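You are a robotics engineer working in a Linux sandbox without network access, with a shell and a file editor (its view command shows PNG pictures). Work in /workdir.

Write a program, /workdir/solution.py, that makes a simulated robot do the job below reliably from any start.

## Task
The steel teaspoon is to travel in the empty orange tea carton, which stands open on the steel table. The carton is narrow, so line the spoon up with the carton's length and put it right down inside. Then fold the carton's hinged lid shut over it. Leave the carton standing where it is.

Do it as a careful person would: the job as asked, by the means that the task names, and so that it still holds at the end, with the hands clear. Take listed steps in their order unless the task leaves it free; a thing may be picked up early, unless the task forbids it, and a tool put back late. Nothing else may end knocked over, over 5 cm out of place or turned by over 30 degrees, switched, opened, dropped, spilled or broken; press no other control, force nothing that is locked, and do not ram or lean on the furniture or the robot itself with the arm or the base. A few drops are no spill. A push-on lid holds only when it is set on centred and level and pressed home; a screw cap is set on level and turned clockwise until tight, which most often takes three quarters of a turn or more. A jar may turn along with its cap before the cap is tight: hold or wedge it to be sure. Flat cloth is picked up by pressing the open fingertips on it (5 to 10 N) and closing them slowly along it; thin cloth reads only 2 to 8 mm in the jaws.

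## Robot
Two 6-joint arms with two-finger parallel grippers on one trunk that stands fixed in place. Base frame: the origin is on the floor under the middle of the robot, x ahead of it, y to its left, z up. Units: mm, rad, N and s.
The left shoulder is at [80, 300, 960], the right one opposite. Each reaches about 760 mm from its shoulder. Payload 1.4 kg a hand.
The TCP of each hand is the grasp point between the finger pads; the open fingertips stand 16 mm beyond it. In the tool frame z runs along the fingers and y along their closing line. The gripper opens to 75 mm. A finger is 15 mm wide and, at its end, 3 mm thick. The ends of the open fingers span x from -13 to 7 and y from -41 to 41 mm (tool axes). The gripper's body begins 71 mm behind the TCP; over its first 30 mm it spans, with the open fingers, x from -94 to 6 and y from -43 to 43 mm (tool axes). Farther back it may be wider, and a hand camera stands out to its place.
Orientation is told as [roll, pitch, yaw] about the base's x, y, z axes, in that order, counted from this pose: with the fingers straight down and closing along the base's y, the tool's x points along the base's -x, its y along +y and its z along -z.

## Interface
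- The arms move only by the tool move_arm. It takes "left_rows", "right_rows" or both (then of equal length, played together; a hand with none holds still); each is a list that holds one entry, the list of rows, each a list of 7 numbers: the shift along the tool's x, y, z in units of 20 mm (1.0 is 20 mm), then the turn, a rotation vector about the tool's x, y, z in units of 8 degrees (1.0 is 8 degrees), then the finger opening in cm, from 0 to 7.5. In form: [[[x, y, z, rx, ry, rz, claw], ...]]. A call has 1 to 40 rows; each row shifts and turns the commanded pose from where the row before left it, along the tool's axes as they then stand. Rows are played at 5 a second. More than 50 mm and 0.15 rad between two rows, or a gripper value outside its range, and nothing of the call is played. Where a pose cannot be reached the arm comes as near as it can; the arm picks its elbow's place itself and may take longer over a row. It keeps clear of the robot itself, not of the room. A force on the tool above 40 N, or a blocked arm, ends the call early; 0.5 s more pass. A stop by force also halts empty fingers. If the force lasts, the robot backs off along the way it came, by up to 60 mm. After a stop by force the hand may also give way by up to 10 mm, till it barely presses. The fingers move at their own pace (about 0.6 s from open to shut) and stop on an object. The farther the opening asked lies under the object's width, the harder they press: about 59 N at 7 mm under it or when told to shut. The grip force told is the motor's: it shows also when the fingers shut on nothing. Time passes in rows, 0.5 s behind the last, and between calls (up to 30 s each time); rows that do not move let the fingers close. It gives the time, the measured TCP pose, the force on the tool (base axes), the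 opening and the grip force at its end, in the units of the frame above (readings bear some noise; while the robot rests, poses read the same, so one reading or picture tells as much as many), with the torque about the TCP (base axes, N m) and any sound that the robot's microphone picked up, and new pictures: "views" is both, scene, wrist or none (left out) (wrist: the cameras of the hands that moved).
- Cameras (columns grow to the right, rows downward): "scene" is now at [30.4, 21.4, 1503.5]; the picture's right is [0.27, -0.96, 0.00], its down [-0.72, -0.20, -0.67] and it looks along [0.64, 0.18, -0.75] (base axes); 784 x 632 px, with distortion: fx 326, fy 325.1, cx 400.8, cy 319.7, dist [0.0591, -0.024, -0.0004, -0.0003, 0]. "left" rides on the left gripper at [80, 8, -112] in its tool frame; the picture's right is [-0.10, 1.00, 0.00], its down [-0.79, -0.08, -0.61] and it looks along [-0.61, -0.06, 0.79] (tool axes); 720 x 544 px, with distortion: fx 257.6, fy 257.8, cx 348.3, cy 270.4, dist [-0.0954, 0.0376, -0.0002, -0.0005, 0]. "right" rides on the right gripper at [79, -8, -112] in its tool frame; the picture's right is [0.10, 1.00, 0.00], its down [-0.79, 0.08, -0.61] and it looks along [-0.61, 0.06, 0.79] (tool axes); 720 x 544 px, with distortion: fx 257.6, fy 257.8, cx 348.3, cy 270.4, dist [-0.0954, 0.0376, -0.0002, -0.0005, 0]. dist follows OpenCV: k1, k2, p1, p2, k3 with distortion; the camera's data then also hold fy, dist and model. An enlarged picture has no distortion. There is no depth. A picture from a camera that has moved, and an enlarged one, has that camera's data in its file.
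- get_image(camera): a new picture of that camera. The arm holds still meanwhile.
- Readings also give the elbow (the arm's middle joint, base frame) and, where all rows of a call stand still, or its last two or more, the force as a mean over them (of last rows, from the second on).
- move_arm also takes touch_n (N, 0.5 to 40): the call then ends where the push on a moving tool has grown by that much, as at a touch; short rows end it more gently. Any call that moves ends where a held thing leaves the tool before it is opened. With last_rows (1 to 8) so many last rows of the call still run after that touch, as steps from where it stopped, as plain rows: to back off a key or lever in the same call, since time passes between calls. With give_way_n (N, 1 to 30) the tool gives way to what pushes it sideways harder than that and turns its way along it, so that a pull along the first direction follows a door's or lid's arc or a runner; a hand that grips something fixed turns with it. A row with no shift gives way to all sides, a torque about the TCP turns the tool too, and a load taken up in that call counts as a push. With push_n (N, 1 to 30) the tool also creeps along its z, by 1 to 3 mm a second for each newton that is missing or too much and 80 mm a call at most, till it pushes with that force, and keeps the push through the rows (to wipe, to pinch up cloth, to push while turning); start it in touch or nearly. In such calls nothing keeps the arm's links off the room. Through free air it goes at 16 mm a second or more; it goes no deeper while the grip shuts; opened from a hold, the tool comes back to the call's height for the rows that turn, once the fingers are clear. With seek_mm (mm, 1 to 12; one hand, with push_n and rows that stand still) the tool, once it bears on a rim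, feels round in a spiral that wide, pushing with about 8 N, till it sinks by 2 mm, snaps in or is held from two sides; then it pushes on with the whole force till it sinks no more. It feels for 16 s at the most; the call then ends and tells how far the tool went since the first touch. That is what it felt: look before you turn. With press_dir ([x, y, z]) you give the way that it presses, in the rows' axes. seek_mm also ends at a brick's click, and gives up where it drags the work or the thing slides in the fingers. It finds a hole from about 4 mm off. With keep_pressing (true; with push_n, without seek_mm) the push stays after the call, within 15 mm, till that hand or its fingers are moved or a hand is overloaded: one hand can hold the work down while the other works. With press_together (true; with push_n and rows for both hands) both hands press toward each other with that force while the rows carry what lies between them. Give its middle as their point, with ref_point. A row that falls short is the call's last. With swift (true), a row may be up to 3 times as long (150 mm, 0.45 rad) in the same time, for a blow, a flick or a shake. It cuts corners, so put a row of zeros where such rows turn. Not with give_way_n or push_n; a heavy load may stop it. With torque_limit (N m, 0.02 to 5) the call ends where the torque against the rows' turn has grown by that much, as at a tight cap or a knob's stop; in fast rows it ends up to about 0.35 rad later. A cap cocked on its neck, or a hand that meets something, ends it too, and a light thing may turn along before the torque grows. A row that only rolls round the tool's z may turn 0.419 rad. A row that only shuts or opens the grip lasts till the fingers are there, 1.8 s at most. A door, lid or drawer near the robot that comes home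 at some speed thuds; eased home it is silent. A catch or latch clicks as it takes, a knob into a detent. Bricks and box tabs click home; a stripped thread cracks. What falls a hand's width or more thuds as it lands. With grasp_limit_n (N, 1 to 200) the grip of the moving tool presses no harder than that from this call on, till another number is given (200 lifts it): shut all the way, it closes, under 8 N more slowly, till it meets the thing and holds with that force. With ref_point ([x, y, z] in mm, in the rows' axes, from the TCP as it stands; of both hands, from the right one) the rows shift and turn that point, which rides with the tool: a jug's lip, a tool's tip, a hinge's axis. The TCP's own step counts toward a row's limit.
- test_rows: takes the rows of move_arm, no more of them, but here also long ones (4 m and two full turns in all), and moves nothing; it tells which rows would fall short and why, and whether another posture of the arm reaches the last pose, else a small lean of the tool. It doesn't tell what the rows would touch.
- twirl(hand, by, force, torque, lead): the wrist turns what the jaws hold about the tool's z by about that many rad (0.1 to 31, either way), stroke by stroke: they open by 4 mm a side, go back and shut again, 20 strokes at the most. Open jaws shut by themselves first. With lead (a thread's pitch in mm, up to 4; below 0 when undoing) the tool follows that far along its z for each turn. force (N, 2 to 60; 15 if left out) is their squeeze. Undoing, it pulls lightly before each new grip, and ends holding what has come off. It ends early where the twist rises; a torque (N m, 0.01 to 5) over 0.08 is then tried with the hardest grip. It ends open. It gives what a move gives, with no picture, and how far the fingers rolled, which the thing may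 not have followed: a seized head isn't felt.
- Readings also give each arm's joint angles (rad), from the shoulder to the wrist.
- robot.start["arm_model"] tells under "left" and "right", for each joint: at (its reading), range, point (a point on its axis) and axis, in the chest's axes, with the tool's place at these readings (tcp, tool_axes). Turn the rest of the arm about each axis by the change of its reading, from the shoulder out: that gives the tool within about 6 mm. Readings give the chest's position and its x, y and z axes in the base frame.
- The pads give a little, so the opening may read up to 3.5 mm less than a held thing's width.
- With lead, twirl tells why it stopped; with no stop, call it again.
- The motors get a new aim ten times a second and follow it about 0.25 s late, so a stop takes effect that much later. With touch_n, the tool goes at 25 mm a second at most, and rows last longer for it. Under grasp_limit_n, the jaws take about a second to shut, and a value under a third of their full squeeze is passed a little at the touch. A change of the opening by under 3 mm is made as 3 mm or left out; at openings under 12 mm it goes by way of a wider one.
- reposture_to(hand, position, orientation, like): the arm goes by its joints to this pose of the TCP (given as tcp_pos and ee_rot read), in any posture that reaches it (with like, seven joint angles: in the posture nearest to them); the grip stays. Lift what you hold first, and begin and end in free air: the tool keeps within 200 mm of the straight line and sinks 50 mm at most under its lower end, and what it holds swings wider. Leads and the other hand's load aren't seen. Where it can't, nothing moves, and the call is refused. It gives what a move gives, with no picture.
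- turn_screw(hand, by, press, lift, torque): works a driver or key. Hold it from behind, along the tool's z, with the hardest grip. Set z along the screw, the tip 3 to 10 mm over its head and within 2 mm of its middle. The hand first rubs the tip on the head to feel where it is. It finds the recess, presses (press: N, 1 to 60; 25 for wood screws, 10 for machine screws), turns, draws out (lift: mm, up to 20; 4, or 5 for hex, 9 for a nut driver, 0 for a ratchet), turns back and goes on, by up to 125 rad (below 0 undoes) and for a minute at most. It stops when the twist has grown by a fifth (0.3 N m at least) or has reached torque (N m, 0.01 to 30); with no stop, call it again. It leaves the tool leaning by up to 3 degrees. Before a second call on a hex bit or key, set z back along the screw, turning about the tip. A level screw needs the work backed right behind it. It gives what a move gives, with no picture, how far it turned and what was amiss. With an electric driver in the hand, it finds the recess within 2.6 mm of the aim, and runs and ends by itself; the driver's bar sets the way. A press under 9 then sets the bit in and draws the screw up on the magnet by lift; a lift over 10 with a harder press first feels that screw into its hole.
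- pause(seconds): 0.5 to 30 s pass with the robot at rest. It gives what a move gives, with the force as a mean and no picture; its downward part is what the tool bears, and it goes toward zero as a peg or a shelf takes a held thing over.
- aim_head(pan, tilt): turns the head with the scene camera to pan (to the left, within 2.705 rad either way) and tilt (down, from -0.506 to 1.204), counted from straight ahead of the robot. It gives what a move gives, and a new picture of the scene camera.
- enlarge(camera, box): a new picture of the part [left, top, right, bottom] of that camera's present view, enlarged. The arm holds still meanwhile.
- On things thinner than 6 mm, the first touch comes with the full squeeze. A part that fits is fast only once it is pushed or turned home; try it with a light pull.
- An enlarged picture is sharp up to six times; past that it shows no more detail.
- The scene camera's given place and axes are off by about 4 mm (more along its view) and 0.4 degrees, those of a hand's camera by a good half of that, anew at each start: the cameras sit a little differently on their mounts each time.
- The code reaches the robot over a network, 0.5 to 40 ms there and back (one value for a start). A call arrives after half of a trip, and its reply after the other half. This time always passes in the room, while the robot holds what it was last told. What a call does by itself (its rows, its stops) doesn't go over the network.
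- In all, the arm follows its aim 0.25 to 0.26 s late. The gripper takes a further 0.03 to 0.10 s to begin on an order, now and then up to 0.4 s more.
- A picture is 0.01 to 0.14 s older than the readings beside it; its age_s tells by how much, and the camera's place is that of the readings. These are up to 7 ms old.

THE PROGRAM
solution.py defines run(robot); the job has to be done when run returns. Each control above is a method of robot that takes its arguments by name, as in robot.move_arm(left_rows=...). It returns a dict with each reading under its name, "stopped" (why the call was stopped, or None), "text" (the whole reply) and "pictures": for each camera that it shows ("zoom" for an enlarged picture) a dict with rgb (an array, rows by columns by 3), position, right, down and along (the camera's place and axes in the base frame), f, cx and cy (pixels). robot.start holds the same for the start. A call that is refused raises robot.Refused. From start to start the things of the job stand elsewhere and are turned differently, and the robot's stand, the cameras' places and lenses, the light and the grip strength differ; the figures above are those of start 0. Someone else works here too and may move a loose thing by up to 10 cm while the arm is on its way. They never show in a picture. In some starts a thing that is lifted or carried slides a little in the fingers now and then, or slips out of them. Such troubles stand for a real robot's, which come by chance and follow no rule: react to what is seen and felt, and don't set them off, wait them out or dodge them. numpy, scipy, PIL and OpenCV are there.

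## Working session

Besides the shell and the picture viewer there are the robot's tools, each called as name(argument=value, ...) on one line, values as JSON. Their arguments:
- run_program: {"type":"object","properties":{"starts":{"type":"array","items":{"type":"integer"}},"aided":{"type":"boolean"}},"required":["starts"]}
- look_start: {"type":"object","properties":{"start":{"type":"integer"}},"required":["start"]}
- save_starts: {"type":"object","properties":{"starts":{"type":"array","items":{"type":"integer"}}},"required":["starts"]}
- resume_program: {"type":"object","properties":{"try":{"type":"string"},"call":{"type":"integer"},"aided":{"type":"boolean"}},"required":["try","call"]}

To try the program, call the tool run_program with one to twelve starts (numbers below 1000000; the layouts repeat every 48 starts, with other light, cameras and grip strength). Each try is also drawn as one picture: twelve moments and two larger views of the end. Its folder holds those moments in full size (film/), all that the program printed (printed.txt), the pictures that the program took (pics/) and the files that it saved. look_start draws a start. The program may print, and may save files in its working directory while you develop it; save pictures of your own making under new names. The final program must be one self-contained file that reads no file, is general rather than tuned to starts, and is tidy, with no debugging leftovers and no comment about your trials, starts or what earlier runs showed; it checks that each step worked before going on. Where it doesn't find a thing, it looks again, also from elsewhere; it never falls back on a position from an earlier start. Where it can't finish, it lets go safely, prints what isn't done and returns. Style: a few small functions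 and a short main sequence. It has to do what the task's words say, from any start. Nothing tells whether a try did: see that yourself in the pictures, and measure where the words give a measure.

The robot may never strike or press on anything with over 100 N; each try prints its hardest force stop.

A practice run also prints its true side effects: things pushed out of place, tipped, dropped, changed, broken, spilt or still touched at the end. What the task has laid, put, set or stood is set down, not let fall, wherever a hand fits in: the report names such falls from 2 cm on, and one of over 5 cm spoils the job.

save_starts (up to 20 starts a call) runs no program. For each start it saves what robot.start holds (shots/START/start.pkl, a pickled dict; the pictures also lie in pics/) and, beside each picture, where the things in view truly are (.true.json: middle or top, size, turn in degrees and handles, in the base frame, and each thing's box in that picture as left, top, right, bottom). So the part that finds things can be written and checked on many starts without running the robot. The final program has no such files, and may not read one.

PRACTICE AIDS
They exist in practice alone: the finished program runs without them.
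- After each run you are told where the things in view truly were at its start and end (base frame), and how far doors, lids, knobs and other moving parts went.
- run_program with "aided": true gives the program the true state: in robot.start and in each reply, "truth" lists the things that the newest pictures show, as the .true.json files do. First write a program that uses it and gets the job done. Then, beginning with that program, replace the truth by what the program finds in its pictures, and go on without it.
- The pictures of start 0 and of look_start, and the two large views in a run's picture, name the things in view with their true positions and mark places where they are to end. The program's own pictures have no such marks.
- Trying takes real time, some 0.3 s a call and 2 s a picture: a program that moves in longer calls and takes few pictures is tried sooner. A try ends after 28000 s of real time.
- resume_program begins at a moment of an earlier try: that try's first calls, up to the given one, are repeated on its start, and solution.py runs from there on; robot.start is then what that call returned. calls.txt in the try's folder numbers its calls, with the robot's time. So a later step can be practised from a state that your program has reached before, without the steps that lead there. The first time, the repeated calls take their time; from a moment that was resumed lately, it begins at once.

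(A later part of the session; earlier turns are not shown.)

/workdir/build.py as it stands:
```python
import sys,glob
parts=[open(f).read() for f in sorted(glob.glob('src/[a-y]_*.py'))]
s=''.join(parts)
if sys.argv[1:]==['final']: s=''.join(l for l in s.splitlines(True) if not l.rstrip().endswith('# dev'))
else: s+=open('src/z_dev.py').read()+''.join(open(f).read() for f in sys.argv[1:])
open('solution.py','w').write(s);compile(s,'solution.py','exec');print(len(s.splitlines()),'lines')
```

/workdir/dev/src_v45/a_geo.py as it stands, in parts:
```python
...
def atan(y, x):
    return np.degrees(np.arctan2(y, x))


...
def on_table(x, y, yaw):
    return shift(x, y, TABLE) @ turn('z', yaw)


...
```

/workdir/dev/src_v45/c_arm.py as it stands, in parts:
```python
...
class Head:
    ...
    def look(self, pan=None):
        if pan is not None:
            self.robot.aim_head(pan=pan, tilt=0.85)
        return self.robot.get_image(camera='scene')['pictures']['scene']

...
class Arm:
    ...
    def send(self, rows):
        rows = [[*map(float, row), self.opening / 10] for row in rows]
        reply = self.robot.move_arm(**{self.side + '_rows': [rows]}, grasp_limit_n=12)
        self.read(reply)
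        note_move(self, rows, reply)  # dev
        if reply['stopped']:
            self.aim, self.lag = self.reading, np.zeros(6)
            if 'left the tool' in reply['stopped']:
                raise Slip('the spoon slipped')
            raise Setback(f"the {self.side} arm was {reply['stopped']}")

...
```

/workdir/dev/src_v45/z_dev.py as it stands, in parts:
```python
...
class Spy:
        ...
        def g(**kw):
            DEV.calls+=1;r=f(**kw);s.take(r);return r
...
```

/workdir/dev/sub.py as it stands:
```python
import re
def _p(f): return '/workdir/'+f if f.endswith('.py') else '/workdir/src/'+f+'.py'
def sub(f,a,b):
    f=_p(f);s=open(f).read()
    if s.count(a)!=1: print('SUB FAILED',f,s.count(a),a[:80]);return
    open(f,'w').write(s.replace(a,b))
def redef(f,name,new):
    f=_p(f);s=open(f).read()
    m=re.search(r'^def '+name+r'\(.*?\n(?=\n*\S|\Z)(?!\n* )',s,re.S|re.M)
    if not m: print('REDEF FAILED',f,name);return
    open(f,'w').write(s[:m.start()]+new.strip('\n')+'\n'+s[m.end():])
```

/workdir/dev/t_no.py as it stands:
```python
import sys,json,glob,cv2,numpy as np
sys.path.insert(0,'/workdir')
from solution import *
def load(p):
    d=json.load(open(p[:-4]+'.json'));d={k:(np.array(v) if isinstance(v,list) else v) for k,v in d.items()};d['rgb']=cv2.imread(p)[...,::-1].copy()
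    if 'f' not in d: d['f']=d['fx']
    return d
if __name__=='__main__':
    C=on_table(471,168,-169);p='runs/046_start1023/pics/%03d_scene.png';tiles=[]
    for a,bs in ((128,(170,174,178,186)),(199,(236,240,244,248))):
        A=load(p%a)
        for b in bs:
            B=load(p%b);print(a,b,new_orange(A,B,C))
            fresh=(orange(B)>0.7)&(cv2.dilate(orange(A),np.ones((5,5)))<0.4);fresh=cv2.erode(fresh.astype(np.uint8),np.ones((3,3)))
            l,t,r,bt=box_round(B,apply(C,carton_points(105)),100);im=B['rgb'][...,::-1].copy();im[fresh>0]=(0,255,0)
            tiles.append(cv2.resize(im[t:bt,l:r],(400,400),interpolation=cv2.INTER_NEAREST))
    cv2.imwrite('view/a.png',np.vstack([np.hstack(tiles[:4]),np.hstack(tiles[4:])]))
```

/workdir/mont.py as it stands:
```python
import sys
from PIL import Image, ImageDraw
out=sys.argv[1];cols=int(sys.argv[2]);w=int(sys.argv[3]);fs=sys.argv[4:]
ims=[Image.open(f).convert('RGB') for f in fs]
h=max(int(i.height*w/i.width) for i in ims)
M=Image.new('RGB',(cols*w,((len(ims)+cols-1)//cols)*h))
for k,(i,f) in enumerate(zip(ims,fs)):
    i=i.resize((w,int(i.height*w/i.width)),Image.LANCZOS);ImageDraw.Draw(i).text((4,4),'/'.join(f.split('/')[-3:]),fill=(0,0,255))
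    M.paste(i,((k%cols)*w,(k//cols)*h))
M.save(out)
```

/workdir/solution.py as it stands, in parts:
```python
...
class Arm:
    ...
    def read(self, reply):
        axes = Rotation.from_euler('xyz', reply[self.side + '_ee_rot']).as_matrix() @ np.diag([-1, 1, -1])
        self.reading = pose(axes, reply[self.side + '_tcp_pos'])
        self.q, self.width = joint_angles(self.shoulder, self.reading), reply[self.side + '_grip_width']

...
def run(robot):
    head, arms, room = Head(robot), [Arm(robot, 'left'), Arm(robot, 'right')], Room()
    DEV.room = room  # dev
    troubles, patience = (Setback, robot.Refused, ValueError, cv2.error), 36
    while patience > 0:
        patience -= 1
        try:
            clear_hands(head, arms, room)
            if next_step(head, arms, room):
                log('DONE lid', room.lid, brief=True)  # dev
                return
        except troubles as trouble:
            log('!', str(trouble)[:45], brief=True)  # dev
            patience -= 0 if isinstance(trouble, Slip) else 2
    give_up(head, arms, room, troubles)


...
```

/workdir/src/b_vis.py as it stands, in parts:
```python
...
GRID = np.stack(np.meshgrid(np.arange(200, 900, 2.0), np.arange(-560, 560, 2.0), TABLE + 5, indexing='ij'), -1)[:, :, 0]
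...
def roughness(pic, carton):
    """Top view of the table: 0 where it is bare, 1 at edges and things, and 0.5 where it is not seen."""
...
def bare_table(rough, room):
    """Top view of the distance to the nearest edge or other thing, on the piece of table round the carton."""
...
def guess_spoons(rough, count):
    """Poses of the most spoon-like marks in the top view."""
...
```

```bash
cd /workdir; grep -n -B32 -A8 'STOP' runs/049_start1049/log.txt | cut -c1-200; echo ------; grep -E 'carton o|DIP|slipped|FOLD|fold |\] in ' runs/049_start1053/log.txt | cut -c1-200
```

```text
12-[21] sight right o05 q0.79 0.95 tool off [11.4, 17.4, 17.0, -5.6, 0.5, -0.6] carton [27.5, -8.6, 31.2, -4.6, -3.0, 1.2]
13-[22]    mv r 32 [538.0, 84.0, 1153.0] miss [-1.1, 1.9, 5.0] 1.2 F [-6.0, -2.0, -4.0] w 38.9  
14-[25] sight right o06 q0.94 0.98 tool off [8.4, -3.5, 1.8, 0.1, 0.4, 0.1] carton [-7.2, -6.5, 4.2, -0.2, 0.1, -0.3]
15-[26]    mv r 15 [494.0, 69.0, 1121.0] miss [2.1, 1.2, -8.0] 1.1 F [6.0, 4.0, 4.0] w 38.9  
16-[29] sight right o07 q0.92 0.91 tool off [-3.1, -2.5, 1.7, -0.4, -0.1, 0.1] carton [-0.3, 3.7, -1.7, -0.0, 0.3, -0.2]
17-[30]    mv r 18 [315.0, -298.0, 1159.0] miss [0.9, 1.7, -0.3] 0.7 F [-0.0, -0.0, -4.0] w 38.9  
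18-[32] carton o08 q0.92 lid 105.0 [550.9, 144.1, 900.9] [-0.1, -4.1, -3.1, 0.0, 0.0, -0.5]
19-[34] spoon head o09 q0.71 [0.71, 0.46, 0.38, 0.4] [601.8, -72.7] err [2.4, 2.4, 0.0] yaw 0.3 tilt est 0 true 0
20-[34] grip l 0 24 0 [-44.0, 66.0, 18.0, 13.0, 60.0, -3.0, 1.0] 87
21-[34] grip r 0 -8 180 [-32.0, 78.0, -24.0, -2.0, 67.0, 1.0, 0.0] 108
22-[34] grip r 0 0 180 [-32.0, 78.0, -7.0, 6.0, 63.0, 6.0, 1.0] 80
23-[34] grip r 0 8 180 [-32.0, 78.0, -9.0, 5.0, 67.0, 5.0, 0.0] 77
24-[34] grip r 0 16 180 [-41.0, 72.0, -18.0, -5.0, 67.0, 4.0, 0.0] 79
25-[34] grip r 0 24 180 [-44.0, 65.0, -24.0, -12.0, 66.0, 2.0, 1.0] 90
26-[34] (dir inf best 57 n1001) [602.0, -73.0] yaw 60 roll -0
27-[34] STAGE 134 r f180 s1 p-40 l0 k0
28-[35]    mv r 3 [315.0, -298.0, 1158.0] miss [0.3, 1.7, -0.7] 0.5 F [0.0, -0.0, 0.0] w 38.9  
29-[36]    mv r 16 [612.0, -112.0, 1028.0] miss [-4.2, -5.6, -0.9] 1.0 F [-10.0, -4.0, -6.0] w 38.9  
30-[39] spoon wrist o11 q0.69 [0.69] [599.6, -74.0] err [0.0, 1.1, -4.1] yaw 0.6 tilt est 2 true 0
31-[39] ease 3 lean 0 f180 s1 p-40 l0 k0 roll -2
32-[40]    mv r 7 [599.0, -72.0, 986.0] miss [-1.9, 0.5, 2.3] 0.5 F [-13.0, -4.0, -4.0] w 38.9  
33-[41]    mv r 3 [601.0, -72.0, 988.0] miss [-0.0, 0.8, 4.1] 0.7 F [-2.0, 0.0, 0.0] w 22.4  
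34-[42]    mv r 7 [601.0, -72.0, 949.0] miss [-0.6, 0.9, 4.1] 0.7 F [-14.0, -4.0, -5.0] w 22.4  
35-[43]    mv r 3 [601.0, -71.0, 940.0] miss [0.1, 1.5, 4.4] 0.6 F [-1.0, 0.0, 1.0] w 22.4  
36-[44]    mv r 3 [601.0, -73.0, 931.0] miss [0.6, 0.3, 3.3] 0.5 F [-3.0, -0.0, 0.0] w 22.4  
37-[45]    mv r 4 [600.0, -73.0, 920.0] miss [-0.1, -0.3, 0.4] 0.2 F [-11.0, -3.0, -1.0] w 22.4  
38-[46]    mv r 2 [600.0, -73.0, 916.0] miss [-0.3, -0.2, -1.4] 0.5 F [1.0, 0.0, 2.0] w 22.4  
39-[47]    mv r 2 [599.0, -73.0, 915.0] miss [-0.6, -0.0, 0.6] 0.3 F [-12.0, -3.0, -2.0] w 22.4  
40-[48]    mv r 2 [600.0, -73.0, 915.0] miss [0.4, -0.1, 4.0] 0.4 F [7.0, 1.0, 4.0] w 22.4  
41-[48] touch [0.4, -4.2, -5.3, -4.9] tool axes [3.4, 0.0, 3.6, -0.2, 0.4, 0.5]
42-[49]    mv r 7 [601.0, -73.0, 915.0] miss [1.4, 0.1, 3.8] 0.7 F [-6.0, -2.0, 0.0] w 4.8  
43-[50]    mv r 9 [598.0, -74.0, 970.0] miss [-1.6, -0.8, -14.3] 2.1 F [2.0, 0.0, 1.0] w 0.0 stopped in row 9 (right hand): the held thing left the tool; the commanded pose is now the measured one 
44:[50] STOP stopped in row 9 (right hand): the held thing left the tool; the commanded pose is now the measured one
45-[50] ! the spoon slipped
46-[51]    mv r 17 [317.0, -299.0, 1160.0] miss [2.9, 0.7, 0.9] 0.7 F [2.0, 0.0, 3.0] w 0.0  
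47-[53] carton o12 q0.92 lid 105.0 [550.9, 144.1, 900.9] [-0.1, -4.1, -3.1, 0.0, 0.0, -0.5]
48-[55] spoon head o13 q0.63 [0.63, 0.49, 0.39, 0.44] [590.5, -99.9] err [1.9, 1.2, -0.0] yaw 1.6 tilt est 14 true 18
49-[55] (dir inf best 57 n1001) [591.0, -100.0] yaw 62 roll 14
50-[55] STAGE 138 r f180 s1 p-40 l0 k0
51-[56]    mv r 3 [316.0, -300.0, 1158.0] miss [1.8, -0.2, -1.0] 0.5 F [2.0, 1.0, 3.0] w 40.0  
52-[57]    mv r 16 [609.0, -148.0, 1040.0] miss [-3.2, -4.6, 2.3] 0.9 F [-7.0, -2.0, -3.0] w 40.0  
--
103-[105]    mv r 3 [549.0, -228.0, 915.0] miss [1.7, 0.6, 5.2] 0.6 F [-1.0, 0.0, 2.0] w 12.9  
104-[106]    mv r 5 [549.0, -228.0, 916.0] miss [0.9, 0.7, -7.6] 1.0 F [1.0, -1.0, -0.0] w 12.9  
105-[107]    mv r 2 [549.0, -228.0, 915.0] miss [1.4, 0.5, -5.3] 0.6 F [-1.0, -0.0, -1.0] w 12.9  
106-[108]    mv r 2 [550.0, -228.0, 914.0] miss [2.2, 0.6, -2.9] 0.1 F [-7.0, -1.0, -1.0] w 12.9  
107-[108] touch [-7.2, -8.0, -8.7] tool axes [1.6, 0.4, 8.7, -0.8, -0.3, 0.2]
108-[109]    mv r 7 [549.0, -228.0, 915.0] miss [1.7, 0.5, -2.7] 0.2 F [2.0, -0.0, 1.0] w 7.3  
109-[110]    mv r 9 [549.0, -228.0, 972.0] miss [0.8, 0.4, -13.8] 1.9 F [-4.0, -1.0, -5.0] w 7.3  
110-[110] width 7.3
111-[113] hold o20 q0.75 w 7.3 [-0.4, 0.7, -0.3, -3.4, 0.4, 0.4] nominal err [-6.0, -2.7, -6.6] yaw 1.2 tilt est 21 true 21 | fit err [-5.0, -1.8, -6.8] yaw 1.7 tilt est 17 true 21
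112-[113] DIP 73/13
113-[113] 180 [73.0, -12.0, -3.0, 66.0, 3.0, 1.0] clear [6.0, 8.0, 9.0, 10.0, 13.0, 16.0, 18.0]
114-[114]    mv r 27 [559.0, 100.0, 1127.0] miss [3.5, -2.0, -1.4] 0.7 F [-11.0, -6.0, -6.0] w 7.3  
115-[117] hold o21 q0.77 w 7.3 [-1.4, -1.0, -0.5, 2.8, 4.4, -0.2] nominal err [6.0, -1.2, 0.5] yaw 8.6 tilt est 79 true 81 | fit err [4.7, 2.2, 1.1] yaw 7.6 tilt est 83 true 81
116-[120]    mv r 2 [559.0, 100.0, 1132.0] miss [2.9, -2.3, 3.9] 0.9 F [-8.0, -4.0, -4.0] w 7.3  
117-[121] new orange 0
118-[122]    mv r 3 [559.0, 102.0, 1113.0] miss [1.0, -0.5, -2.0] 0.8 F [9.0, 4.0, 2.0] w 7.3  
119-[123]    mv r 3 [559.0, 103.0, 1108.0] miss [-1.7, -0.8, 5.2] 0.2 F [-12.0, -7.0, -5.0] w 7.3  
120-[124]    mv r 4 [562.0, 104.0, 1092.0] miss [-0.6, 0.3, 1.5] 0.3 F [-7.0, -4.0, -2.0] w 7.3  
121-[125] new orange 0
122-[126]    mv r 3 [563.0, 104.0, 1078.0] miss [-1.0, 0.4, 0.9] 0.1 F [-11.0, -6.0, -4.0] w 7.3  
123-[127]    mv r 3 [565.0, 105.0, 1068.0] miss [-1.0, 0.8, 3.3] 0.8 F [-12.0, -6.0, -4.0] w 7.3  
124-[128]    mv r 3 [567.0, 105.0, 1048.0] miss [0.3, 0.9, -4.3] 0.8 F [-5.0, -2.0, -2.0] w 7.3  
125-[129] new orange 0
126-[130]    mv r 3 [567.0, 104.0, 1034.0] miss [-0.3, 0.0, -5.8] 0.5 F [-11.0, -5.0, -1.0] w 7.3  
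127-[131]    mv r 3 [567.0, 104.0, 1026.0] miss [-1.3, 0.5, -1.3] 0.2 F [-9.0, -4.0, -2.0] w 7.3  
128-[132]    mv r 3 [568.0, 104.0, 1020.0] miss [-1.2, 0.5, 5.2] 0.8 F [-15.0, -8.0, -2.0] w 7.3  
129-[133] new orange 0
130-[136] in o22 err [9.0, 2.2, 1.0] yaw 3.6 tilt est 77 true 75
131-[136] in [-39.0, 3.0, 78.0] 75
132-[137]    mv r 3 [567.0, 104.0, 1009.0] miss [-0.9, -0.2, -9.2] 1.1 F [-24.0, -10.0, -6.0] w 16.2  
133-[140] in [2.0, -1.0, 11.0] 18
134-[141]    mv r 3 [568.0, 104.0, 1001.0] miss [0.1, 0.6, -27.6] 2.2 F [14.0, 6.0, 2.0] w 16.2 stopped in row 3 (right hand): the force on the tool passed its limit at 40 N (the readings are from aft
135:[141] STOP stopped in row 3 (right hand): the force on the tool passed its limit at 40 N (the readings are from after the stop); the commanded pose is now the measured one
136-[141] ! the right arm was stopped in row 3 (right han
137-[142]    mv r 6 [562.0, 101.0, 1049.0] miss [-0.8, -0.4, 0.4] 0.3 F [7.0, 3.0, 1.0] w 16.2  
138-[143]    mv r 28 [313.0, -301.0, 1160.0] miss [-1.9, -1.0, 1.1] 1.8 F [2.0, 0.0, 3.0] w 16.2  
139-[145] carton o23 q0.92 lid 105.0 [545.6, 146.7, 900.9] [-0.3, -3.6, -3.1, 0.0, 0.0, -0.1]
140-[145] inside view 2
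141-[146]    mv l 19 [619.0, 214.0, 1032.0] miss [-0.7, 1.9, 2.5] 0.7 F [-6.0, 0.0, -2.0] w 38.9  
142-[150]    mv l 19 [323.0, 297.0, 1177.0] miss [0.8, -1.3, 2.9] 0.6 F [2.0, -1.0, 2.0] w 38.9  
143-[150] spoon wrist o24 q0.86 [0.46, 0.48, 0.86, 0.83] [543.1, 149.2] err [-1.1, 1.1, 4.6] yaw -0.3 tilt est 11 true 18
------
[4] carton o01 q0.76 lid 105.0 [603.5, 129.4, 914.4] [-6.9, -7.0, 10.4, 0.0, 0.0, -0.9]
[32] carton o08 q0.74 lid 105.0 [603.7, 129.3, 914.4] [-6.9, -6.8, 10.4, 0.0, 0.0, -0.8]
[53] DIP 56/3
[54] ! the spoon slipped
[57] carton o13 q0.72 lid 105.0 [606.1, 143.2, 914.4] [-6.5, -6.6, 10.4, 0.0, 0.0, -0.4]
[89] carton o17 q0.74 lid 105.0 [606.1, 143.2, 914.4] [-6.5, -6.6, 10.4, 0.0, 0.0, -0.4]
[113] DIP 59/3
[136] in o23 err [0.1, -2.6, -2.9] yaw -0.8 tilt est 61 true 62
[136] in [28.0, 1.0, 71.0] 62
[140] in [-4.0, 6.0, 11.0] 3
[152] carton o24 q0.73 lid 105.0 [606.9, 145.2, 914.4] [-6.6, -6.8, 10.4, 0.0, 0.0, -0.3]
[157] fold l 62 [-43.0, 52.0, 116.0, 22.0, 53.0, 30.0, 9.0, 36.0]
[157] fold r 41 [58.0, 40.0, 104.0, -21.0, -23.0, -6.0, -25.0, -44.0]
[157] FOLD r 41
[198] carton o30 q0.64 lid 0.0 [606.6, 149.5, 914.4] [-6.9, -7.0, 10.4, 0.0, 0.0, -1.1]
```

```bash
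cd /workdir; grep -E '^\[(4[6-9]|5[0-9])\]' runs/049_start1053/log.txt | cut -c1-260; grep -E '^\[(15[7-9]|1[6-9][0-9])\]' runs/049_start1053/log.txt | grep -v ' mv ' | cut -c1-200
```

```text
[46]    mv r 2 [525.0, -9.0, 919.0] miss [0.0, 0.0, -0.9] 0.1 F [-6.0, -4.0, -1.0] w 21.1  
[47]    mv r 2 [525.0, -9.0, 919.0] miss [0.3, 0.0, 1.9] 0.2 F [-7.0, -4.0, -1.0] w 21.1  
[48]    mv r 2 [525.0, -9.0, 919.0] miss [0.7, 0.1, 4.9] 0.5 F [1.0, 1.0, 4.0] w 21.1  
[48] touch [-1.0, -3.7, -3.9, -3.9] tool axes [1.7, 0.2, 3.6, -0.4, 0.3, 0.1]
[49]    mv r 7 [525.0, -9.0, 919.0] miss [0.4, 0.5, 4.7] 0.5 F [-6.0, -4.0, -1.0] w 7.5  
[50]    mv r 9 [526.0, -8.0, 969.0] miss [0.3, 0.8, -16.0] 1.8 F [3.0, 1.0, 0.0] w 7.5  
[50] width 7.5
[53] hold o12 q0.69 w 7.5 [2.0, -1.1, 0.5, 15.7, 0.4, 1.0] nominal err [0.1, 0.8, -1.0] yaw -0.0 tilt est 4 true 17 | fit err [-1.5, -0.9, -0.8] yaw 1.0 tilt est 15 true 17
[53] DIP 56/3
[53] 0 [59.0, -12.0, 5.0, 64.0, -8.0, 0.0] clear [7.0, 8.0, 10.0, 13.0, 14.0, 19.0, 24.0]
[54]    mv r 22 [573.0, 2.0, 1071.0] miss [-22.9, -116.6, -59.8] 46.2 F [-6.0, -3.0, -3.0] w 0.0 stopped in row 6 (right hand): the held thing left the tool; the commanded pose is now the measured one 
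[54] STOP stopped in row 6 (right hand): the held thing left the tool; the commanded pose is now the measured one
[54] ! the spoon slipped
[55]    mv r 16 [323.0, -287.0, 1172.0] miss [4.6, 2.5, 2.8] 1.0 F [2.0, 2.0, 3.0] w 0.0  
[57] carton o13 q0.72 lid 105.0 [606.1, 143.2, 914.4] [-6.5, -6.6, 10.4, 0.0, 0.0, -0.4]
[59] spoon head o14 q0.69 [0.69, 0.51, 0.41, 0.41] [596.4, 9.9] err [-2.0, -3.7, 0.0] yaw -0.0 tilt est 4 true 5
[59] grip l 0 16 0 [-44.0, 70.0, -14.0, 40.0, 63.0, -3.0, 1.0] 79
[59] grip l 0 24 180 [-44.0, 66.0, 23.0, -7.0, 63.0, 8.0, 0.0] 87
[59] grip l 180 -32 0 [-44.0, 70.0, -9.0, 36.0, 61.0, -3.0, 0.0] 77
[59] grip l 180 -32 180 [-42.0, 70.0, 3.0, -22.0, 60.0, 8.0, 1.0] 76
[59] grip l 180 -24 0 [-43.0, 72.0, 19.0, 54.0, 65.0, -7.0, 1.0] 101
[59] grip l 180 -24 180 [-44.0, 67.0, 5.0, -20.0, 67.0, -3.0, 0.0] 92
[59] grip l 180 -16 0 [-44.0, 69.0, -18.0, 23.0, 63.0, -8.0, 0.0] 124
[59] grip l 180 -16 180 [-44.0, 64.0, 5.0, -15.0, 67.0, 6.0, 0.0] 119
[59] grip r 0 32 0 [-42.0, 41.0, -10.0, 6.0, 60.0, -8.0, 1.0] 117
[59] (dir inf best 59 n1001) [596.0, 10.0] yaw -134 roll 4
[59] STAGE 108 r f0 s1 p40 l0 k0
[157] spoon wrist o25 q0.82 [0.82, 0.63, 0.42, 0.4] [619.8, 150.9] err [-2.8, -0.0, 1.4] yaw -0.4 tilt est 1 true 3
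[157] fold l 62 [-43.0, 52.0, 116.0, 22.0, 53.0, 30.0, 9.0, 36.0]
[157] fold r 41 [58.0, 40.0, 104.0, -21.0, -23.0, -6.0, -25.0, -44.0]
[157] FOLD r 41
[162] sight right o26 q0.84 0.73 tool off [1.3, -1.1, -10.3, 4.7, 0.2, 1.0] carton [-1.3, -5.2, -2.4, -0.5, -1.2, 4.6]
[165] new orange 0
[172] tilt o27 lid 82 (0, 84.8) [-0.51, -0.46, -0.47, -0.48, -0.45, -0.43, -0.42, -0.47, -0.4, -0.38, -0.35, -0.35, -0.32]
[172] T0:-0.04
[176] tilt o28 lid 67 (0, 68.3) [-0.52, -0.52, -0.48, -0.42, -0.41, -0.4, -0.38, -0.39, -0.38, -0.39, -0.36, -0.32, -0.33]
[176] T0:-0.12
[180] tilt o29 lid 49 (0, 52.7) [-0.56, -0.54, -0.54, -0.48, -0.42, -0.41, -0.38, -0.38, -0.39, -0.39, -0.35, -0.32, -0.31]
[180] T0:-0.13
[194] touch [9.4, 6.8, 6.2, 0.8, -3.4, -4.0, -4.4, -4.4, -4.5] tool axes [2.3, 3.8, 0.8, 0.1, -0.2, -0.8]
[198] carton o30 q0.64 lid 0.0 [606.6, 149.5, 914.4] [-6.9, -7.0, 10.4, 0.0, 0.0, -1.1]
[198] DONE lid 0.0
[198] cpu 72 calls 198
```

```bash
cd /workdir; cat > /tmp/ed.py <<'EOF'
exec(open('dev/sub.py').read())
sub('e_task',"""            patience -= 0 if""","""            print(f'Setback: {trouble}.')
            patience -= 0 if""")
EOF
python /tmp/ed.py; python build.py final; awk 'length>120{print FILENAME": "FNR": "length}' solution.py; python /tmp/chk.py; tail -16 solution.py; cp -r src dev/src_v50; python -c "
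print([2016+k for k in (24,25,26,27,28,29,30,31,32,33,34,35)], 2016%48)"
```

```text
1320 lines
unused top ['run']
unused attr set()
unused meth ['__init__', '__init__', '__init__']
[(20, 'lower_into_carton'), (20, 'snap'), (21, 'clearance'), (22, 'plan_pick'), (28, 'fit_spoon'), (28, 'plan_route')]
    print('Not done:', 'the lid is not shut.' if room.stowed else 'the spoon is not in the carton, nor the lid shut.')


def run(robot):
    head, arms, room = Head(robot), [Arm(robot, 'left'), Arm(robot, 'right')], Room()
    troubles, patience = (Setback, robot.Refused, ValueError, cv2.error), 36
    while patience > 0:
        patience -= 1
        try:
            clear_hands(head, arms, room)
            if next_step(head, arms, room):
                return
        except troubles as trouble:
            print(f'Setback: {trouble}.')
            patience -= 0 if isinstance(trouble, Slip) else 2
    give_up(head, arms, room, troubles)
[2040, 2041, 2042, 2043, 2044, 2045, 2046, 2047, 2048, 2049, 2050, 2051] 0
```

run_program(starts=[2052,2053,2054,2055,2056,2057,2058,2059,2060,2061,2062,2063])

```text
start 2052: the program ran to its end; ended at 191 s after 125 calls; force stops 0; side effects: none; picture: runs/050_start2052/film.png
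truly, at the start (base frame, mm): teaspoon middle [526.0, -222.0, 911.0], turned -132.0 degrees; tea box middle [532.0, 120.0, 954.0], turned -60.0 degrees; tea box lid middle [564.0, 138.0, 1036.0], turned to 105.0 degrees (shut 0.0, open 105.0); red jar lid middle [548.0, 334.0, 907.0], turned -90.0 degrees; can opener head middle [245.0, 693.0, 917.0], slid to -0.0 (shut 0.0, open 100.0)
truly, at the end (base frame, mm): tea box middle [531.0, 122.0, 954.0], turned -60.0 degrees; tea box lid middle [529.0, 120.0, 1005.0], turned to -0.0 degrees (shut 0.0, open 105.0); red jar lid middle [548.0, 334.0, 907.0], turned -90.0 degrees
truly, parts that move: tea box lid turns from 0 (shut) to 105 (open) degrees: 105 at the start, -0 to 105 on the way, -0 at the end; can opener head slides from 0 (shut) to 100 (open) mm: -0 at the start, -0 to -0 on the way, -0 at the end; tap lever turns from 0 (shut) to 42 (open) degrees: 0 at the start, 0 to 0 on the way, 0 at the end

start 2053: the program ran to its end; ended at 253 s after 159 calls; force stops 0; side effects: none; picture: runs/050_start2053/film.png
truly, at the start (base frame, mm): teaspoon middle [666.0, -126.0, 911.0], turned 9.0 degrees; tea box middle [622.0, 86.0, 954.0], turned -5.0 degrees; tea box lid middle [626.0, 123.0, 1036.0], turned to 105.0 degrees (shut 0.0, open 105.0); can opener head middle [295.0, 593.0, 917.0], slid to -0.0 (shut 0.0, open 100.0); can opener crank middle [203.0, 593.0, 1017.0], turned to 0.0 degrees (shut 0.0, open 360.0); red jar lid middle [718.0, 350.0, 907.0], turned -90.0 degrees
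truly, at the end (base frame, mm): tea box middle [625.0, 86.0, 954.0], turned -5.0 degrees; tea box lid middle [625.0, 83.0, 1005.0], turned to -0.0 degrees (shut 0.0, open 105.0); can opener crank middle [203.0, 593.0, 1017.0], turned to 0.0 degrees (shut 0.0, open 360.0); can opener head middle [295.0, 593.0, 917.0], slid to -0.0 (shut 0.0, open 100.0)
truly, parts that move: tea box lid turns from 0 (shut) to 105 (open) degrees: 105 at the start, -0 to 105 on the way, -0 at the end; can opener head slides from 0 (shut) to 100 (open) mm: -0 at the start, -0 to -0 on the way, -0 at the end; can opener crank turns from 0 (shut) to 360 (open) degrees: 0 at the start, 0 to 0 on the way, 0 at the end

start 2054: the program ran to its end; ended at 336 s after 212 calls; force stops 0; side effects: none; picture: runs/050_start2054/film.png
truly, at the start (base frame, mm): teaspoon middle [580.0, -2.0, 911.0], turned -16.0 degrees; tea box middle [477.0, 327.0, 954.0], turned 132.0 degrees; tea box lid middle [449.0, 303.0, 1036.0], turned to 105.0 degrees (shut 0.0, open 105.0); red jar lid middle [548.0, 599.0, 907.0], turned -90.0 degrees; can opener head middle [245.0, 693.0, 917.0], slid to -0.0 (shut 0.0, open 100.0); can opener crank middle [153.0, 693.0, 1017.0], turned to 0.0 degrees (shut 0.0, open 360.0)
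truly, at the end (base frame, mm): tea box middle [478.0, 326.0, 954.0], turned 132.0 degrees; tea box lid middle [480.0, 328.0, 1005.0], turned to -0.0 degrees (shut 0.0, open 105.0)
truly, parts that move: tea box lid turns from 0 (shut) to 105 (open) degrees: 105 at the start, -0 to 105 on the way, -0 at the end; can opener head slides from 0 (shut) to 100 (open) mm: -0 at the start, -0 to -0 on the way, -0 at the end; can opener crank turns from 0 (shut) to 360 (open) degrees: 0 at the start, 0 to 0 on the way, 0 at the end; silver drive wheel turns from 0 (shut) to 360 (open) degrees: 0 at the start, 0 to 0 on the way, 0 at the end
Setback: the spoon was not caught.
Setback: the spoon has turned in the fingers.

start 2055: the program ran to its end; ended at 291 s after 184 calls; force stops 0; side effects: none; picture: runs/050_start2055/film.png
truly, at the start (base frame, mm): teaspoon middle [770.0, -133.0, 911.0], turned 23.0 degrees; tea box middle [635.0, 43.0, 954.0], turned -83.0 degrees; tea box lid middle [672.0, 47.0, 1036.0], turned to 105.0 degrees (shut 0.0, open 105.0); silver drive wheel middle [270.0, 543.0, 953.0], turned to 0.0 degrees (shut 0.0, open 360.0); can opener head middle [245.0, 543.0, 917.0], slid to -0.0 (shut 0.0, open 100.0)
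truly, at the end (base frame, mm): tea box middle [607.0, 83.0, 954.0], turned -87.0 degrees; tea box lid middle [604.0, 82.0, 1005.0], turned to -0.0 degrees (shut 0.0, open 105.0); silver drive wheel middle [270.0, 543.0, 953.0], turned to 0.0 degrees (shut 0.0, open 360.0); can opener head middle [245.0, 543.0, 917.0], slid to -0.0 (shut 0.0, open 100.0)
truly, parts that move: tea box lid turns from 0 (shut) to 105 (open) degrees: 105 at the start, -0 to 105 on the way, -0 at the end; silver drive wheel turns from 0 (shut) to 360 (open) degrees: 0 at the start, 0 to 0 on the way, 0 at the end; can opener head slides from 0 (shut) to 100 (open) mm: -0 at the start, -0 to -0 on the way, -0 at the end; can opener crank turns from 0 (shut) to 360 (open) degrees: 0 at the start, 0 to 0 on the way, 0 at the end
Setback: the carton has been moved.

start 2056: the program ran to its end; ended at 240 s after 154 calls; force stops 0; side effects: none; picture: runs/050_start2056/film.png
truly, at the start (base frame, mm): teaspoon middle [437.0, -48.0, 911.0], turned 63.0 degrees; tea box middle [496.0, 222.0, 954.0], turned -165.0 degrees; tea box lid middle [505.0, 186.0, 1036.0], turned to 105.0 degrees (shut 0.0, open 105.0); can opener head middle [245.0, 593.0, 917.0], slid to -0.0 (shut 0.0, open 100.0); red jar lid middle [548.0, 511.0, 907.0], turned -90.0 degrees
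truly, at the end (base frame, mm): teaspoon middle [499.0, 223.0, 915.0], turned -159.0 degrees; tea box middle [497.0, 223.0, 954.0], turned -165.0 degrees; tea box lid middle [496.0, 226.0, 1005.0], turned to -0.0 degrees (shut 0.0, open 105.0); silver drive wheel middle [270.0, 593.0, 953.0], turned to 0.0 degrees (shut 0.0, open 360.0); can opener crank middle [153.0, 593.0, 1017.0], turned to 0.0 degrees (shut 0.0, open 360.0); can opener head middle [245.0, 593.0, 917.0], slid to -0.0 (shut 0.0, open 100.0); red jar lid middle [548.0, 511.0, 907.0], turned -90.0 degrees
truly, parts that move: tea box lid turns from 0 (shut) to 105 (open) degrees: 105 at the start, -0 to 105 on the way, -0 at the end; can opener head slides from 0 (shut) to 100 (open) mm: -0 at the start, -0 to -0 on the way, -0 at the end; can opener crank turns from 0 (shut) to 360 (open) degrees: 0 at the start, 0 to 0 on the way, 0 at the end; silver drive wheel turns from 0 (shut) to 360 (open) degrees: 0 at the start, 0 to 0 on the way, 0 at the end

start 2057: the program ran to its end; ended at 1509 s after 881 calls; force stops 0; side effects: teaspoon on the floor; picture: runs/050_start2057/film.png
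truly, at the start (base frame, mm): teaspoon middle [600.0, -75.0, 911.0], turned 60.0 degrees; tea box middle [547.0, 143.0, 954.0], turned 108.0 degrees; tea box lid middle [511.0, 132.0, 1036.0], turned to 105.0 degrees (shut 0.0, open 105.0); red jar lid middle [623.0, 400.0, 907.0], turned -90.0 degrees; can opener head middle [445.0, 643.0, 917.0], slid to -0.0 (shut 0.0, open 100.0); can opener crank middle [353.0, 643.0, 1017.0], turned to 0.0 degrees (shut 0.0, open 360.0)
truly, at the end (base frame, mm): teaspoon middle [474.0, -69.0, 7.0], turned 12.0 degrees; tea box middle [547.0, 143.0, 954.0], turned 108.0 degrees; tea box lid middle [511.0, 132.0, 1036.0], turned to 105.0 degrees (shut 0.0, open 105.0); can opener crank middle [353.0, 643.0, 1017.0], turned to 0.0 degrees (shut 0.0, open 360.0); red jar lid middle [623.0, 400.0, 907.0], turned -90.0 degrees; can opener head middle [445.0, 643.0, 917.0], slid to -0.0 (shut 0.0, open 100.0)
truly, parts that move: tea box lid turns from 0 (shut) to 105 (open) degrees: 105 at the start, 105 to 105 on the way, 105 at the end; can opener head slides from 0 (shut) to 100 (open) mm: -0 at the start, -0 to -0 on the way, -0 at the end; can opener crank turns from 0 (shut) to 360 (open) degrees: 0 at the start, 0 to 0 on the way, 0 at the end; silver drive wheel turns from 0 (shut) to 360 (open) degrees: 0 at the start, 0 to 0 on the way, 0 at the end
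Setback: the spoon was not caught.
Setback: the spoon slipped.
Setback: the spoon was not found.
Setback: the spoon was not found.
Setback: the spoon was not found.
Setback: the spoon was not found.
Setback: the spoon was not found.
Setback: the spoon was not found.
Setback: the spoon was not found.
Setback: the spoon was not found.
Setback: the spoon was not found.
Setback: the spoon was not found.
Setback: the spoon was not found.
Not done: the spoon is not in the carton, nor the lid shut.

start 2058: the program ran to its end; ended at 328 s after 211 calls; force stops 0; side effects: none; picture: runs/050_start2058/film.png
truly, at the start (base frame, mm): teaspoon middle [479.0, -99.0, 911.0], turned -73.0 degrees; tea box middle [709.0, 45.0, 954.0], turned 86.0 degrees; tea box lid middle [672.0, 48.0, 1036.0], turned to 105.0 degrees (shut 0.0, open 105.0); can opener head middle [295.0, 593.0, 917.0], slid to -0.0 (shut 0.0, open 100.0); red jar lid middle [598.0, 428.0, 907.0], turned -90.0 degrees
truly, at the end (base frame, mm): tea box middle [709.0, 48.0, 954.0], turned 86.0 degrees; tea box lid middle [712.0, 48.0, 1005.0], turned to -0.0 degrees (shut 0.0, open 105.0); can opener head middle [295.0, 593.0, 917.0], slid to -0.0 (shut 0.0, open 100.0); red jar lid middle [598.0, 428.0, 907.0], turned -90.0 degrees
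truly, parts that move: tea box lid turns from 0 (shut) to 105 (open) degrees: 105 at the start, -0 to 105 on the way, -0 at the end; can opener head slides from 0 (shut) to 100 (open) mm: -0 at the start, -0 to -0 on the way, -0 at the end; silver drive wheel turns from 0 (shut) to 360 (open) degrees: 0 at the start, 0 to 0 on the way, 0 at the end; can opener crank turns from 0 (shut) to 360 (open) degrees: 0 at the start, 0 to 0 on the way, 0 at the end
Setback: the spoon was not caught.
Setback: the spoon is not held by its edges.

start 2059: the program ran to its end; ended at 194 s after 125 calls; force stops 0; side effects: none; picture: runs/050_start2059/film.png
truly, at the start (base frame, mm): teaspoon middle [531.0, -185.0, 911.0], turned 151.0 degrees; tea box middle [496.0, 11.0, 954.0], turned -17.0 degrees; tea box lid middle [507.0, 47.0, 1036.0], turned to 105.0 degrees (shut 0.0, open 105.0); red jar lid middle [456.0, 400.0, 907.0], turned -90.0 degrees; can opener head middle [245.0, 643.0, 917.0], slid to -0.0 (shut 0.0, open 100.0)
truly, at the end (base frame, mm): tea box middle [497.0, 11.0, 954.0], turned -17.0 degrees; tea box lid middle [497.0, 8.0, 1005.0], turned to -0.0 degrees (shut 0.0, open 105.0); red jar lid middle [456.0, 400.0, 907.0], turned -90.0 degrees; can opener head middle [245.0, 643.0, 917.0], slid to -0.0 (shut 0.0, open 100.0)
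truly, parts that move: tea box lid turns from 0 (shut) to 105 (open) degrees: 105 at the start, -0 to 105 on the way, -0 at the end; can opener head slides from 0 (shut) to 100 (open) mm: -0 at the start, -0 to -0 on the way, -0 at the end; silver drive wheel turns from 0 (shut) to 360 (open) degrees: 0 at the start, 0 to 0 on the way, 0 at the end; can opener crank turns from 0 (shut) to 360 (open) degrees: 0 at the start, 0 to 0 on the way, 0 at the end

start 2060: the program ran to its end; ended at 336 s after 219 calls; force stops 0; side effects: none; picture: runs/050_start2060/film.png
truly, at the start (base frame, mm): teaspoon middle [592.0, -198.0, 911.0], turned -105.0 degrees; tea box middle [555.0, 51.0, 954.0], turned 177.0 degrees; tea box lid middle [552.0, 14.0, 1036.0], turned to 105.0 degrees (shut 0.0, open 105.0); can opener head middle [295.0, 593.0, 917.0], slid to -0.0 (shut 0.0, open 100.0); red jar lid middle [598.0, 287.0, 907.0], turned -90.0 degrees
truly, at the end (base frame, mm): teaspoon middle [560.0, 57.0, 915.0], turned -173.0 degrees; tea box middle [556.0, 51.0, 954.0], turned 176.0 degrees; tea box lid middle [556.0, 54.0, 1005.0], turned to -0.0 degrees (shut 0.0, open 105.0); red jar lid middle [598.0, 287.0, 907.0], turned -90.0 degrees
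truly, parts that move: tea box lid turns from 0 (shut) to 105 (open) degrees: 105 at the start, -0 to 105 on the way, -0 at the end; can opener head slides from 0 (shut) to 100 (open) mm: -0 at the start, -0 to -0 on the way, -0 at the end; can opener crank turns from 0 (shut) to 360 (open) degrees: 0 at the start, 0 to 0 on the way, 0 at the end; silver drive wheel turns from 0 (shut) to 360 (open) degrees: 0 at the start, 0 to 0 on the way, 0 at the end
Setback: the spoon slipped.

start 2061: the program ran to its end; ended at 364 s after 214 calls; force stops 1, the hardest at 40 N; side effects: none; picture: runs/050_start2061/film.png
truly, at the start (base frame, mm): teaspoon middle [514.0, -61.0, 911.0], turned -108.0 degrees; tea box middle [610.0, 122.0, 954.0], turned -94.0 degrees; tea box lid middle [647.0, 119.0, 1036.0], turned to 105.0 degrees (shut 0.0, open 105.0); red jar lid middle [581.0, 450.0, 907.0], turned -90.0 degrees
truly, at the end (base frame, mm): teaspoon middle [619.0, 117.0, 915.0], turned 93.0 degrees; tea box middle [609.0, 121.0, 954.0], turned -95.0 degrees; tea box lid middle [606.0, 120.0, 1005.0], turned to -0.0 degrees (shut 0.0, open 105.0); red jar lid middle [581.0, 450.0, 907.0], turned -90.0 degrees
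truly, parts that move: tea box lid turns from 0 (shut) to 105 (open) degrees: 105 at the start, -0 to 105 on the way, -0 at the end; can opener crank turns from 0 (shut) to 360 (open) degrees: 0 at the start, 0 to 0 on the way, 0 at the end
Setback: the spoon slipped.
Setback: the spoon slipped.
Setback: the right arm was stopped in row 5 (right hand): the force on the tool passed its limit at 40 N (the readings are from after the stop); the commanded pose is now the measured one.

start 2062: the program ran to its end; ended at 258 s after 156 calls; force stops 0; side effects: none; picture: runs/050_start2062/film.png
truly, at the start (base frame, mm): teaspoon middle [506.0, 20.0, 911.0], turned -62.0 degrees; tea box middle [651.0, 207.0, 954.0], turned -112.0 degrees; tea box lid middle [685.0, 193.0, 1036.0], turned to 105.0 degrees (shut 0.0, open 105.0); red jar lid middle [548.0, 612.0, 907.0], turned -90.0 degrees; can opener head middle [245.0, 693.0, 917.0], slid to -0.0 (shut 0.0, open 100.0)
truly, at the end (base frame, mm): teaspoon middle [667.0, 208.0, 915.0], turned -119.0 degrees; tea box middle [653.0, 212.0, 954.0], turned -112.0 degrees; tea box lid middle [650.0, 213.0, 1005.0], turned to -0.0 degrees (shut 0.0, open 105.0)
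truly, parts that move: tea box lid turns from 0 (shut) to 105 (open) degrees: 105 at the start, -0 to 105 on the way, -0 at the end; can opener head slides from 0 (shut) to 100 (open) mm: -0 at the start, -0 to -0 on the way, -0 at the end

start 2063: the program ran to its end; ended at 277 s after 165 calls; force stops 0; side effects: none; picture: runs/050_start2063/film.png
truly, at the start (base frame, mm): teaspoon middle [689.0, -105.0, 911.0], turned -115.0 degrees; tea box middle [644.0, 63.0, 954.0], turned -97.0 degrees; tea box lid middle [681.0, 58.0, 1036.0], turned to 105.0 degrees (shut 0.0, open 105.0); can opener head middle [295.0, 643.0, 917.0], slid to -0.0 (shut 0.0, open 100.0); can opener crank middle [203.0, 643.0, 1017.0], turned to 0.0 degrees (shut 0.0, open 360.0); red jar lid middle [740.0, 400.0, 907.0], turned -90.0 degrees
truly, at the end (base frame, mm): teaspoon middle [656.0, 45.0, 915.0], turned 93.0 degrees; tea box middle [646.0, 48.0, 954.0], turned -96.0 degrees; tea box lid middle [643.0, 48.0, 1005.0], turned to -0.0 degrees (shut 0.0, open 105.0); can opener crank middle [203.0, 643.0, 1017.0], turned to 0.0 degrees (shut 0.0, open 360.0); can opener head middle [295.0, 643.0, 917.0], slid to -0.0 (shut 0.0, open 100.0)
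truly, parts that move: tea box lid turns from 0 (shut) to 105 (open) degrees: 105 at the start, -0 to 105 on the way, -0 at the end; can opener head slides from 0 (shut) to 100 (open) mm: -0 at the start, -0 to -0 on the way, -0 at the end; can opener crank turns from 0 (shut) to 360 (open) degrees: 0 at the start, 0 to 0 on the way, 0 at the end
```

```bash
cd /workdir; awk '$1>=30 && $1<=100' runs/050_start2057/calls.txt | tr '\n' ';' | sed 's/ s / /g; s/move_arm/mv/g; s/get_image/IMG/g'; echo; ls runs/050_start2057/pics/*.png | xargs -n1 basename 2>/dev/null | head -50 | tail -36 | tr '\n' ' '; ls runs/050_start2057/film
```

```text
30 53.6 mv;31 53.6 IMG;32 53.7 enlarge;33 54.4 IMG;34 55.2 enlarge;35 70.2 mv;36 74.0 mv;37 75.0 pause;38 75.0 IMG;39 75.1 enlarge;40 77.3 mv;41 79.8 mv;42 81.7 mv;43 82.8 mv;44 84.0 mv;45 85.1 mv;46 86.0 mv;47 87.0 mv;48 87.9 mv;49 88.8 mv;50 91.6 mv;51 93.9 mv;52 95.9 mv;53 97.8 mv;54 99.0 mv;55 100.1 mv;56 101.4 mv;57 102.4 mv;58 103.3 mv;59 104.2 mv;60 105.2 mv;61 106.3 mv;62 107.6 mv;63 110.0 mv;64 115.4 mv;65 115.4 IMG;66 115.5 enlarge;67 116.2 IMG;68 116.9 enlarge;69 123.7 mv;70 127.5 mv;71 128.5 pause;72 128.5 IMG;73 128.6 enlarge;74 130.2 mv;75 132.3 mv;76 134.2 mv;77 135.4 mv;78 136.3 mv;79 137.7 mv;80 138.6 mv;81 139.5 mv;82 140.4 mv;83 141.4 mv;84 142.3 mv;85 145.2 mv;86 147.6 mv;87 151.9 mv;88 151.9 IMG;89 152.0 enlarge;90 152.7 IMG;91 153.4 enlarge;92 160.3 mv;93 164.7 mv;94 165.7 pause;95 165.8 IMG;96 165.8 enlarge;97 168.0 mv;98 169.9 mv;99 171.1 mv;100 172.2 mv;
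031_zoom.png 035_right.png 036_zoom.png 038_scene.png 039_zoom.png 040_scene.png 041_zoom.png 046_right.png 047_zoom.png 080_scene.png 081_zoom.png 082_scene.png 083_zoom.png 088_right.png 089_zoom.png 107_scene.png 108_zoom.png 109_scene.png 110_zoom.png 115_right.png 116_zoom.png 143_scene.png 144_zoom.png 145_scene.png 146_zoom.png 151_right.png 152_zoom.png 166_right.png 167_zoom.png 171_scene.png 172_zoom.png 173_scene.png 174_zoom.png 175_zoom.png 176_zoom.png 177_zoom.png 00_0s.png
01_77s.png
02_174s.png
03_284s.png
04_445s.png
05_613s.png
06_777s.png
07_1034s.png
08_1100s.png
09_1217s.png
10_1388s.png
11_1509s.png
```

View /workdir/runs/050_start2057/film.png

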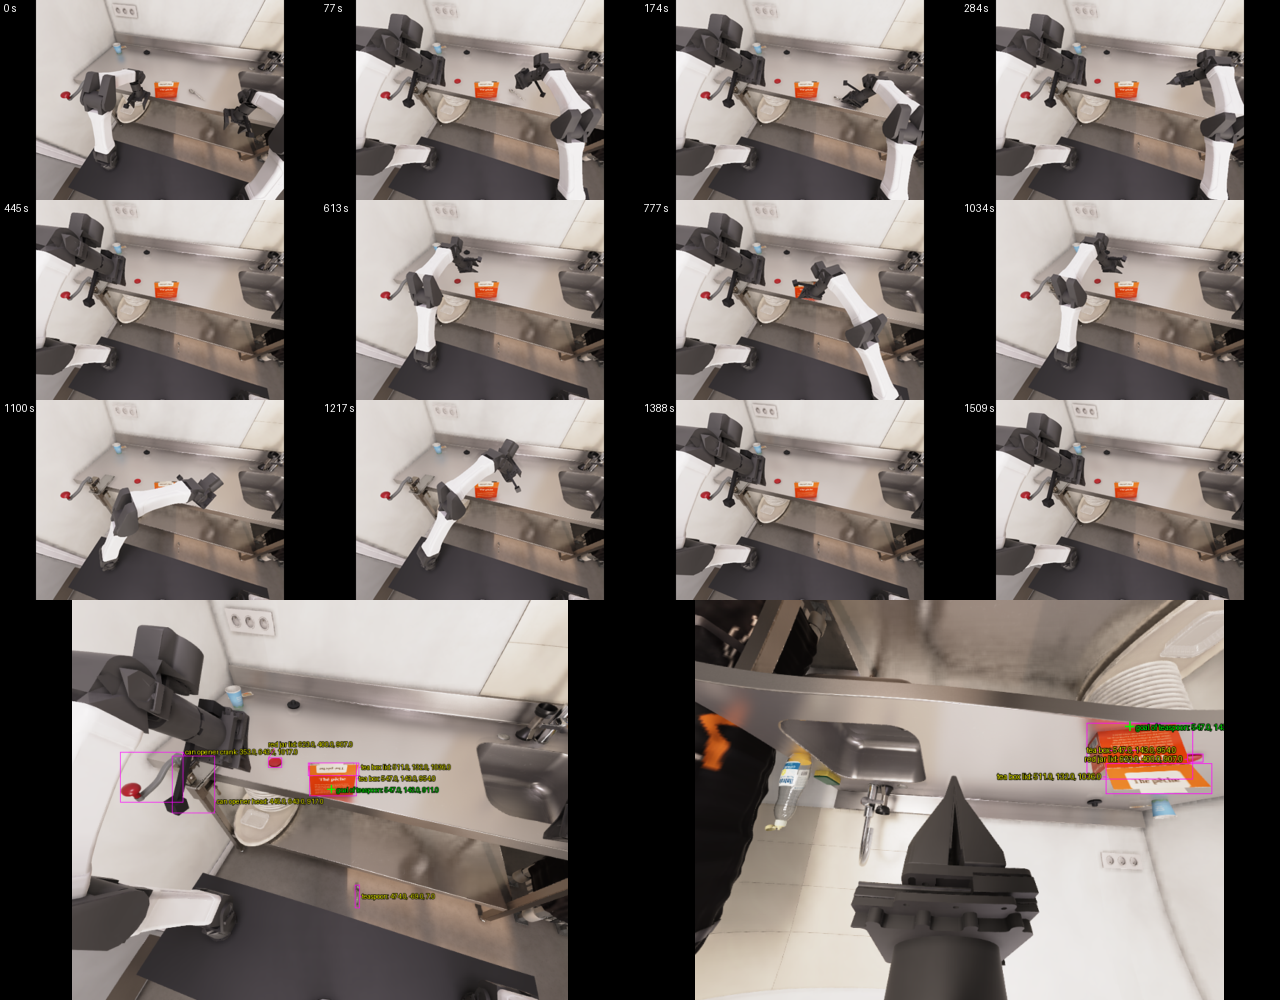

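```bash
cd /workdir; awk '$1>=100 && $1<=122' runs/050_start2057/calls.txt | tr '\n' ';' | sed 's/ s / /g; s/move_arm/mv/g; s/get_image/IMG/g'; echo; p=runs/050_start2057/pics; python mont.py view/a.png 3 600 $p/082_scene.png $p/109_scene.png $p/145_scene.png $p/151_right.png $p/166_right.png $p/171_scene.png; cat $p/166_right.json; echo; python - <<'EOF'
import sys;sys.path.insert(0,'/workdir/dev')
from t_no import *
p='runs/050_start2057/pics/'
for n in ('040','082','109','145'):
    pic=load(p+n+'_scene.png');C=on_table(547,143,108);r=roughness(pic,C);g=next(guess_spoons(r,1));print(n,g[:2,3],atan(g[1,0],g[0,0]))
class R: carton=C;spoon=g
b=bare_table(r,R)
for y in (-250,-150,-50,50): 
    col=b[:,int((y+560)/2)];print(y,GRID[np.flatnonzero(col>0)[[0,-1]],0,0])
EOF
```

```text
100 172.2 mv;101 173.3 mv;102 174.3 mv;103 175.2 mv;104 176.1 mv;105 177.1 mv;106 179.8 mv;107 182.1 mv;108 183.5 mv;109 185.2 mv;110 186.3 mv;111 187.5 mv;112 188.8 mv;113 189.7 mv;114 190.7 mv;115 191.6 mv;116 192.5 mv;117 193.9 mv;118 196.2 mv;119 200.5 mv;120 200.6 IMG;121 200.6 enlarge;122 201.2 IMG;
{"position": [516.9, -103.4, 1097.4], "right": [0.9783, 0.0647, 0.1969], "down": [-0.0655, -0.8048, 0.5899], "along": [0.1966, -0.59, -0.7831], "f": 257.6, "cx": 348.3, "cy": 270.4, "fy": 257.8, "dist": [-0.0954, 0.0376, -0.0002, -0.0005, 0], "model": "radial", "age_s": 0.024}
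040 [612. -66.] 54.0
082 [ 564. -120.] 72.0
109 [ 564. -116.] 72.0
145 [ 552. -148.] 78.0
-250 [526. 898.]
-150 [528. 898.]
-50 [530. 898.]
50 [718. 898.]
```

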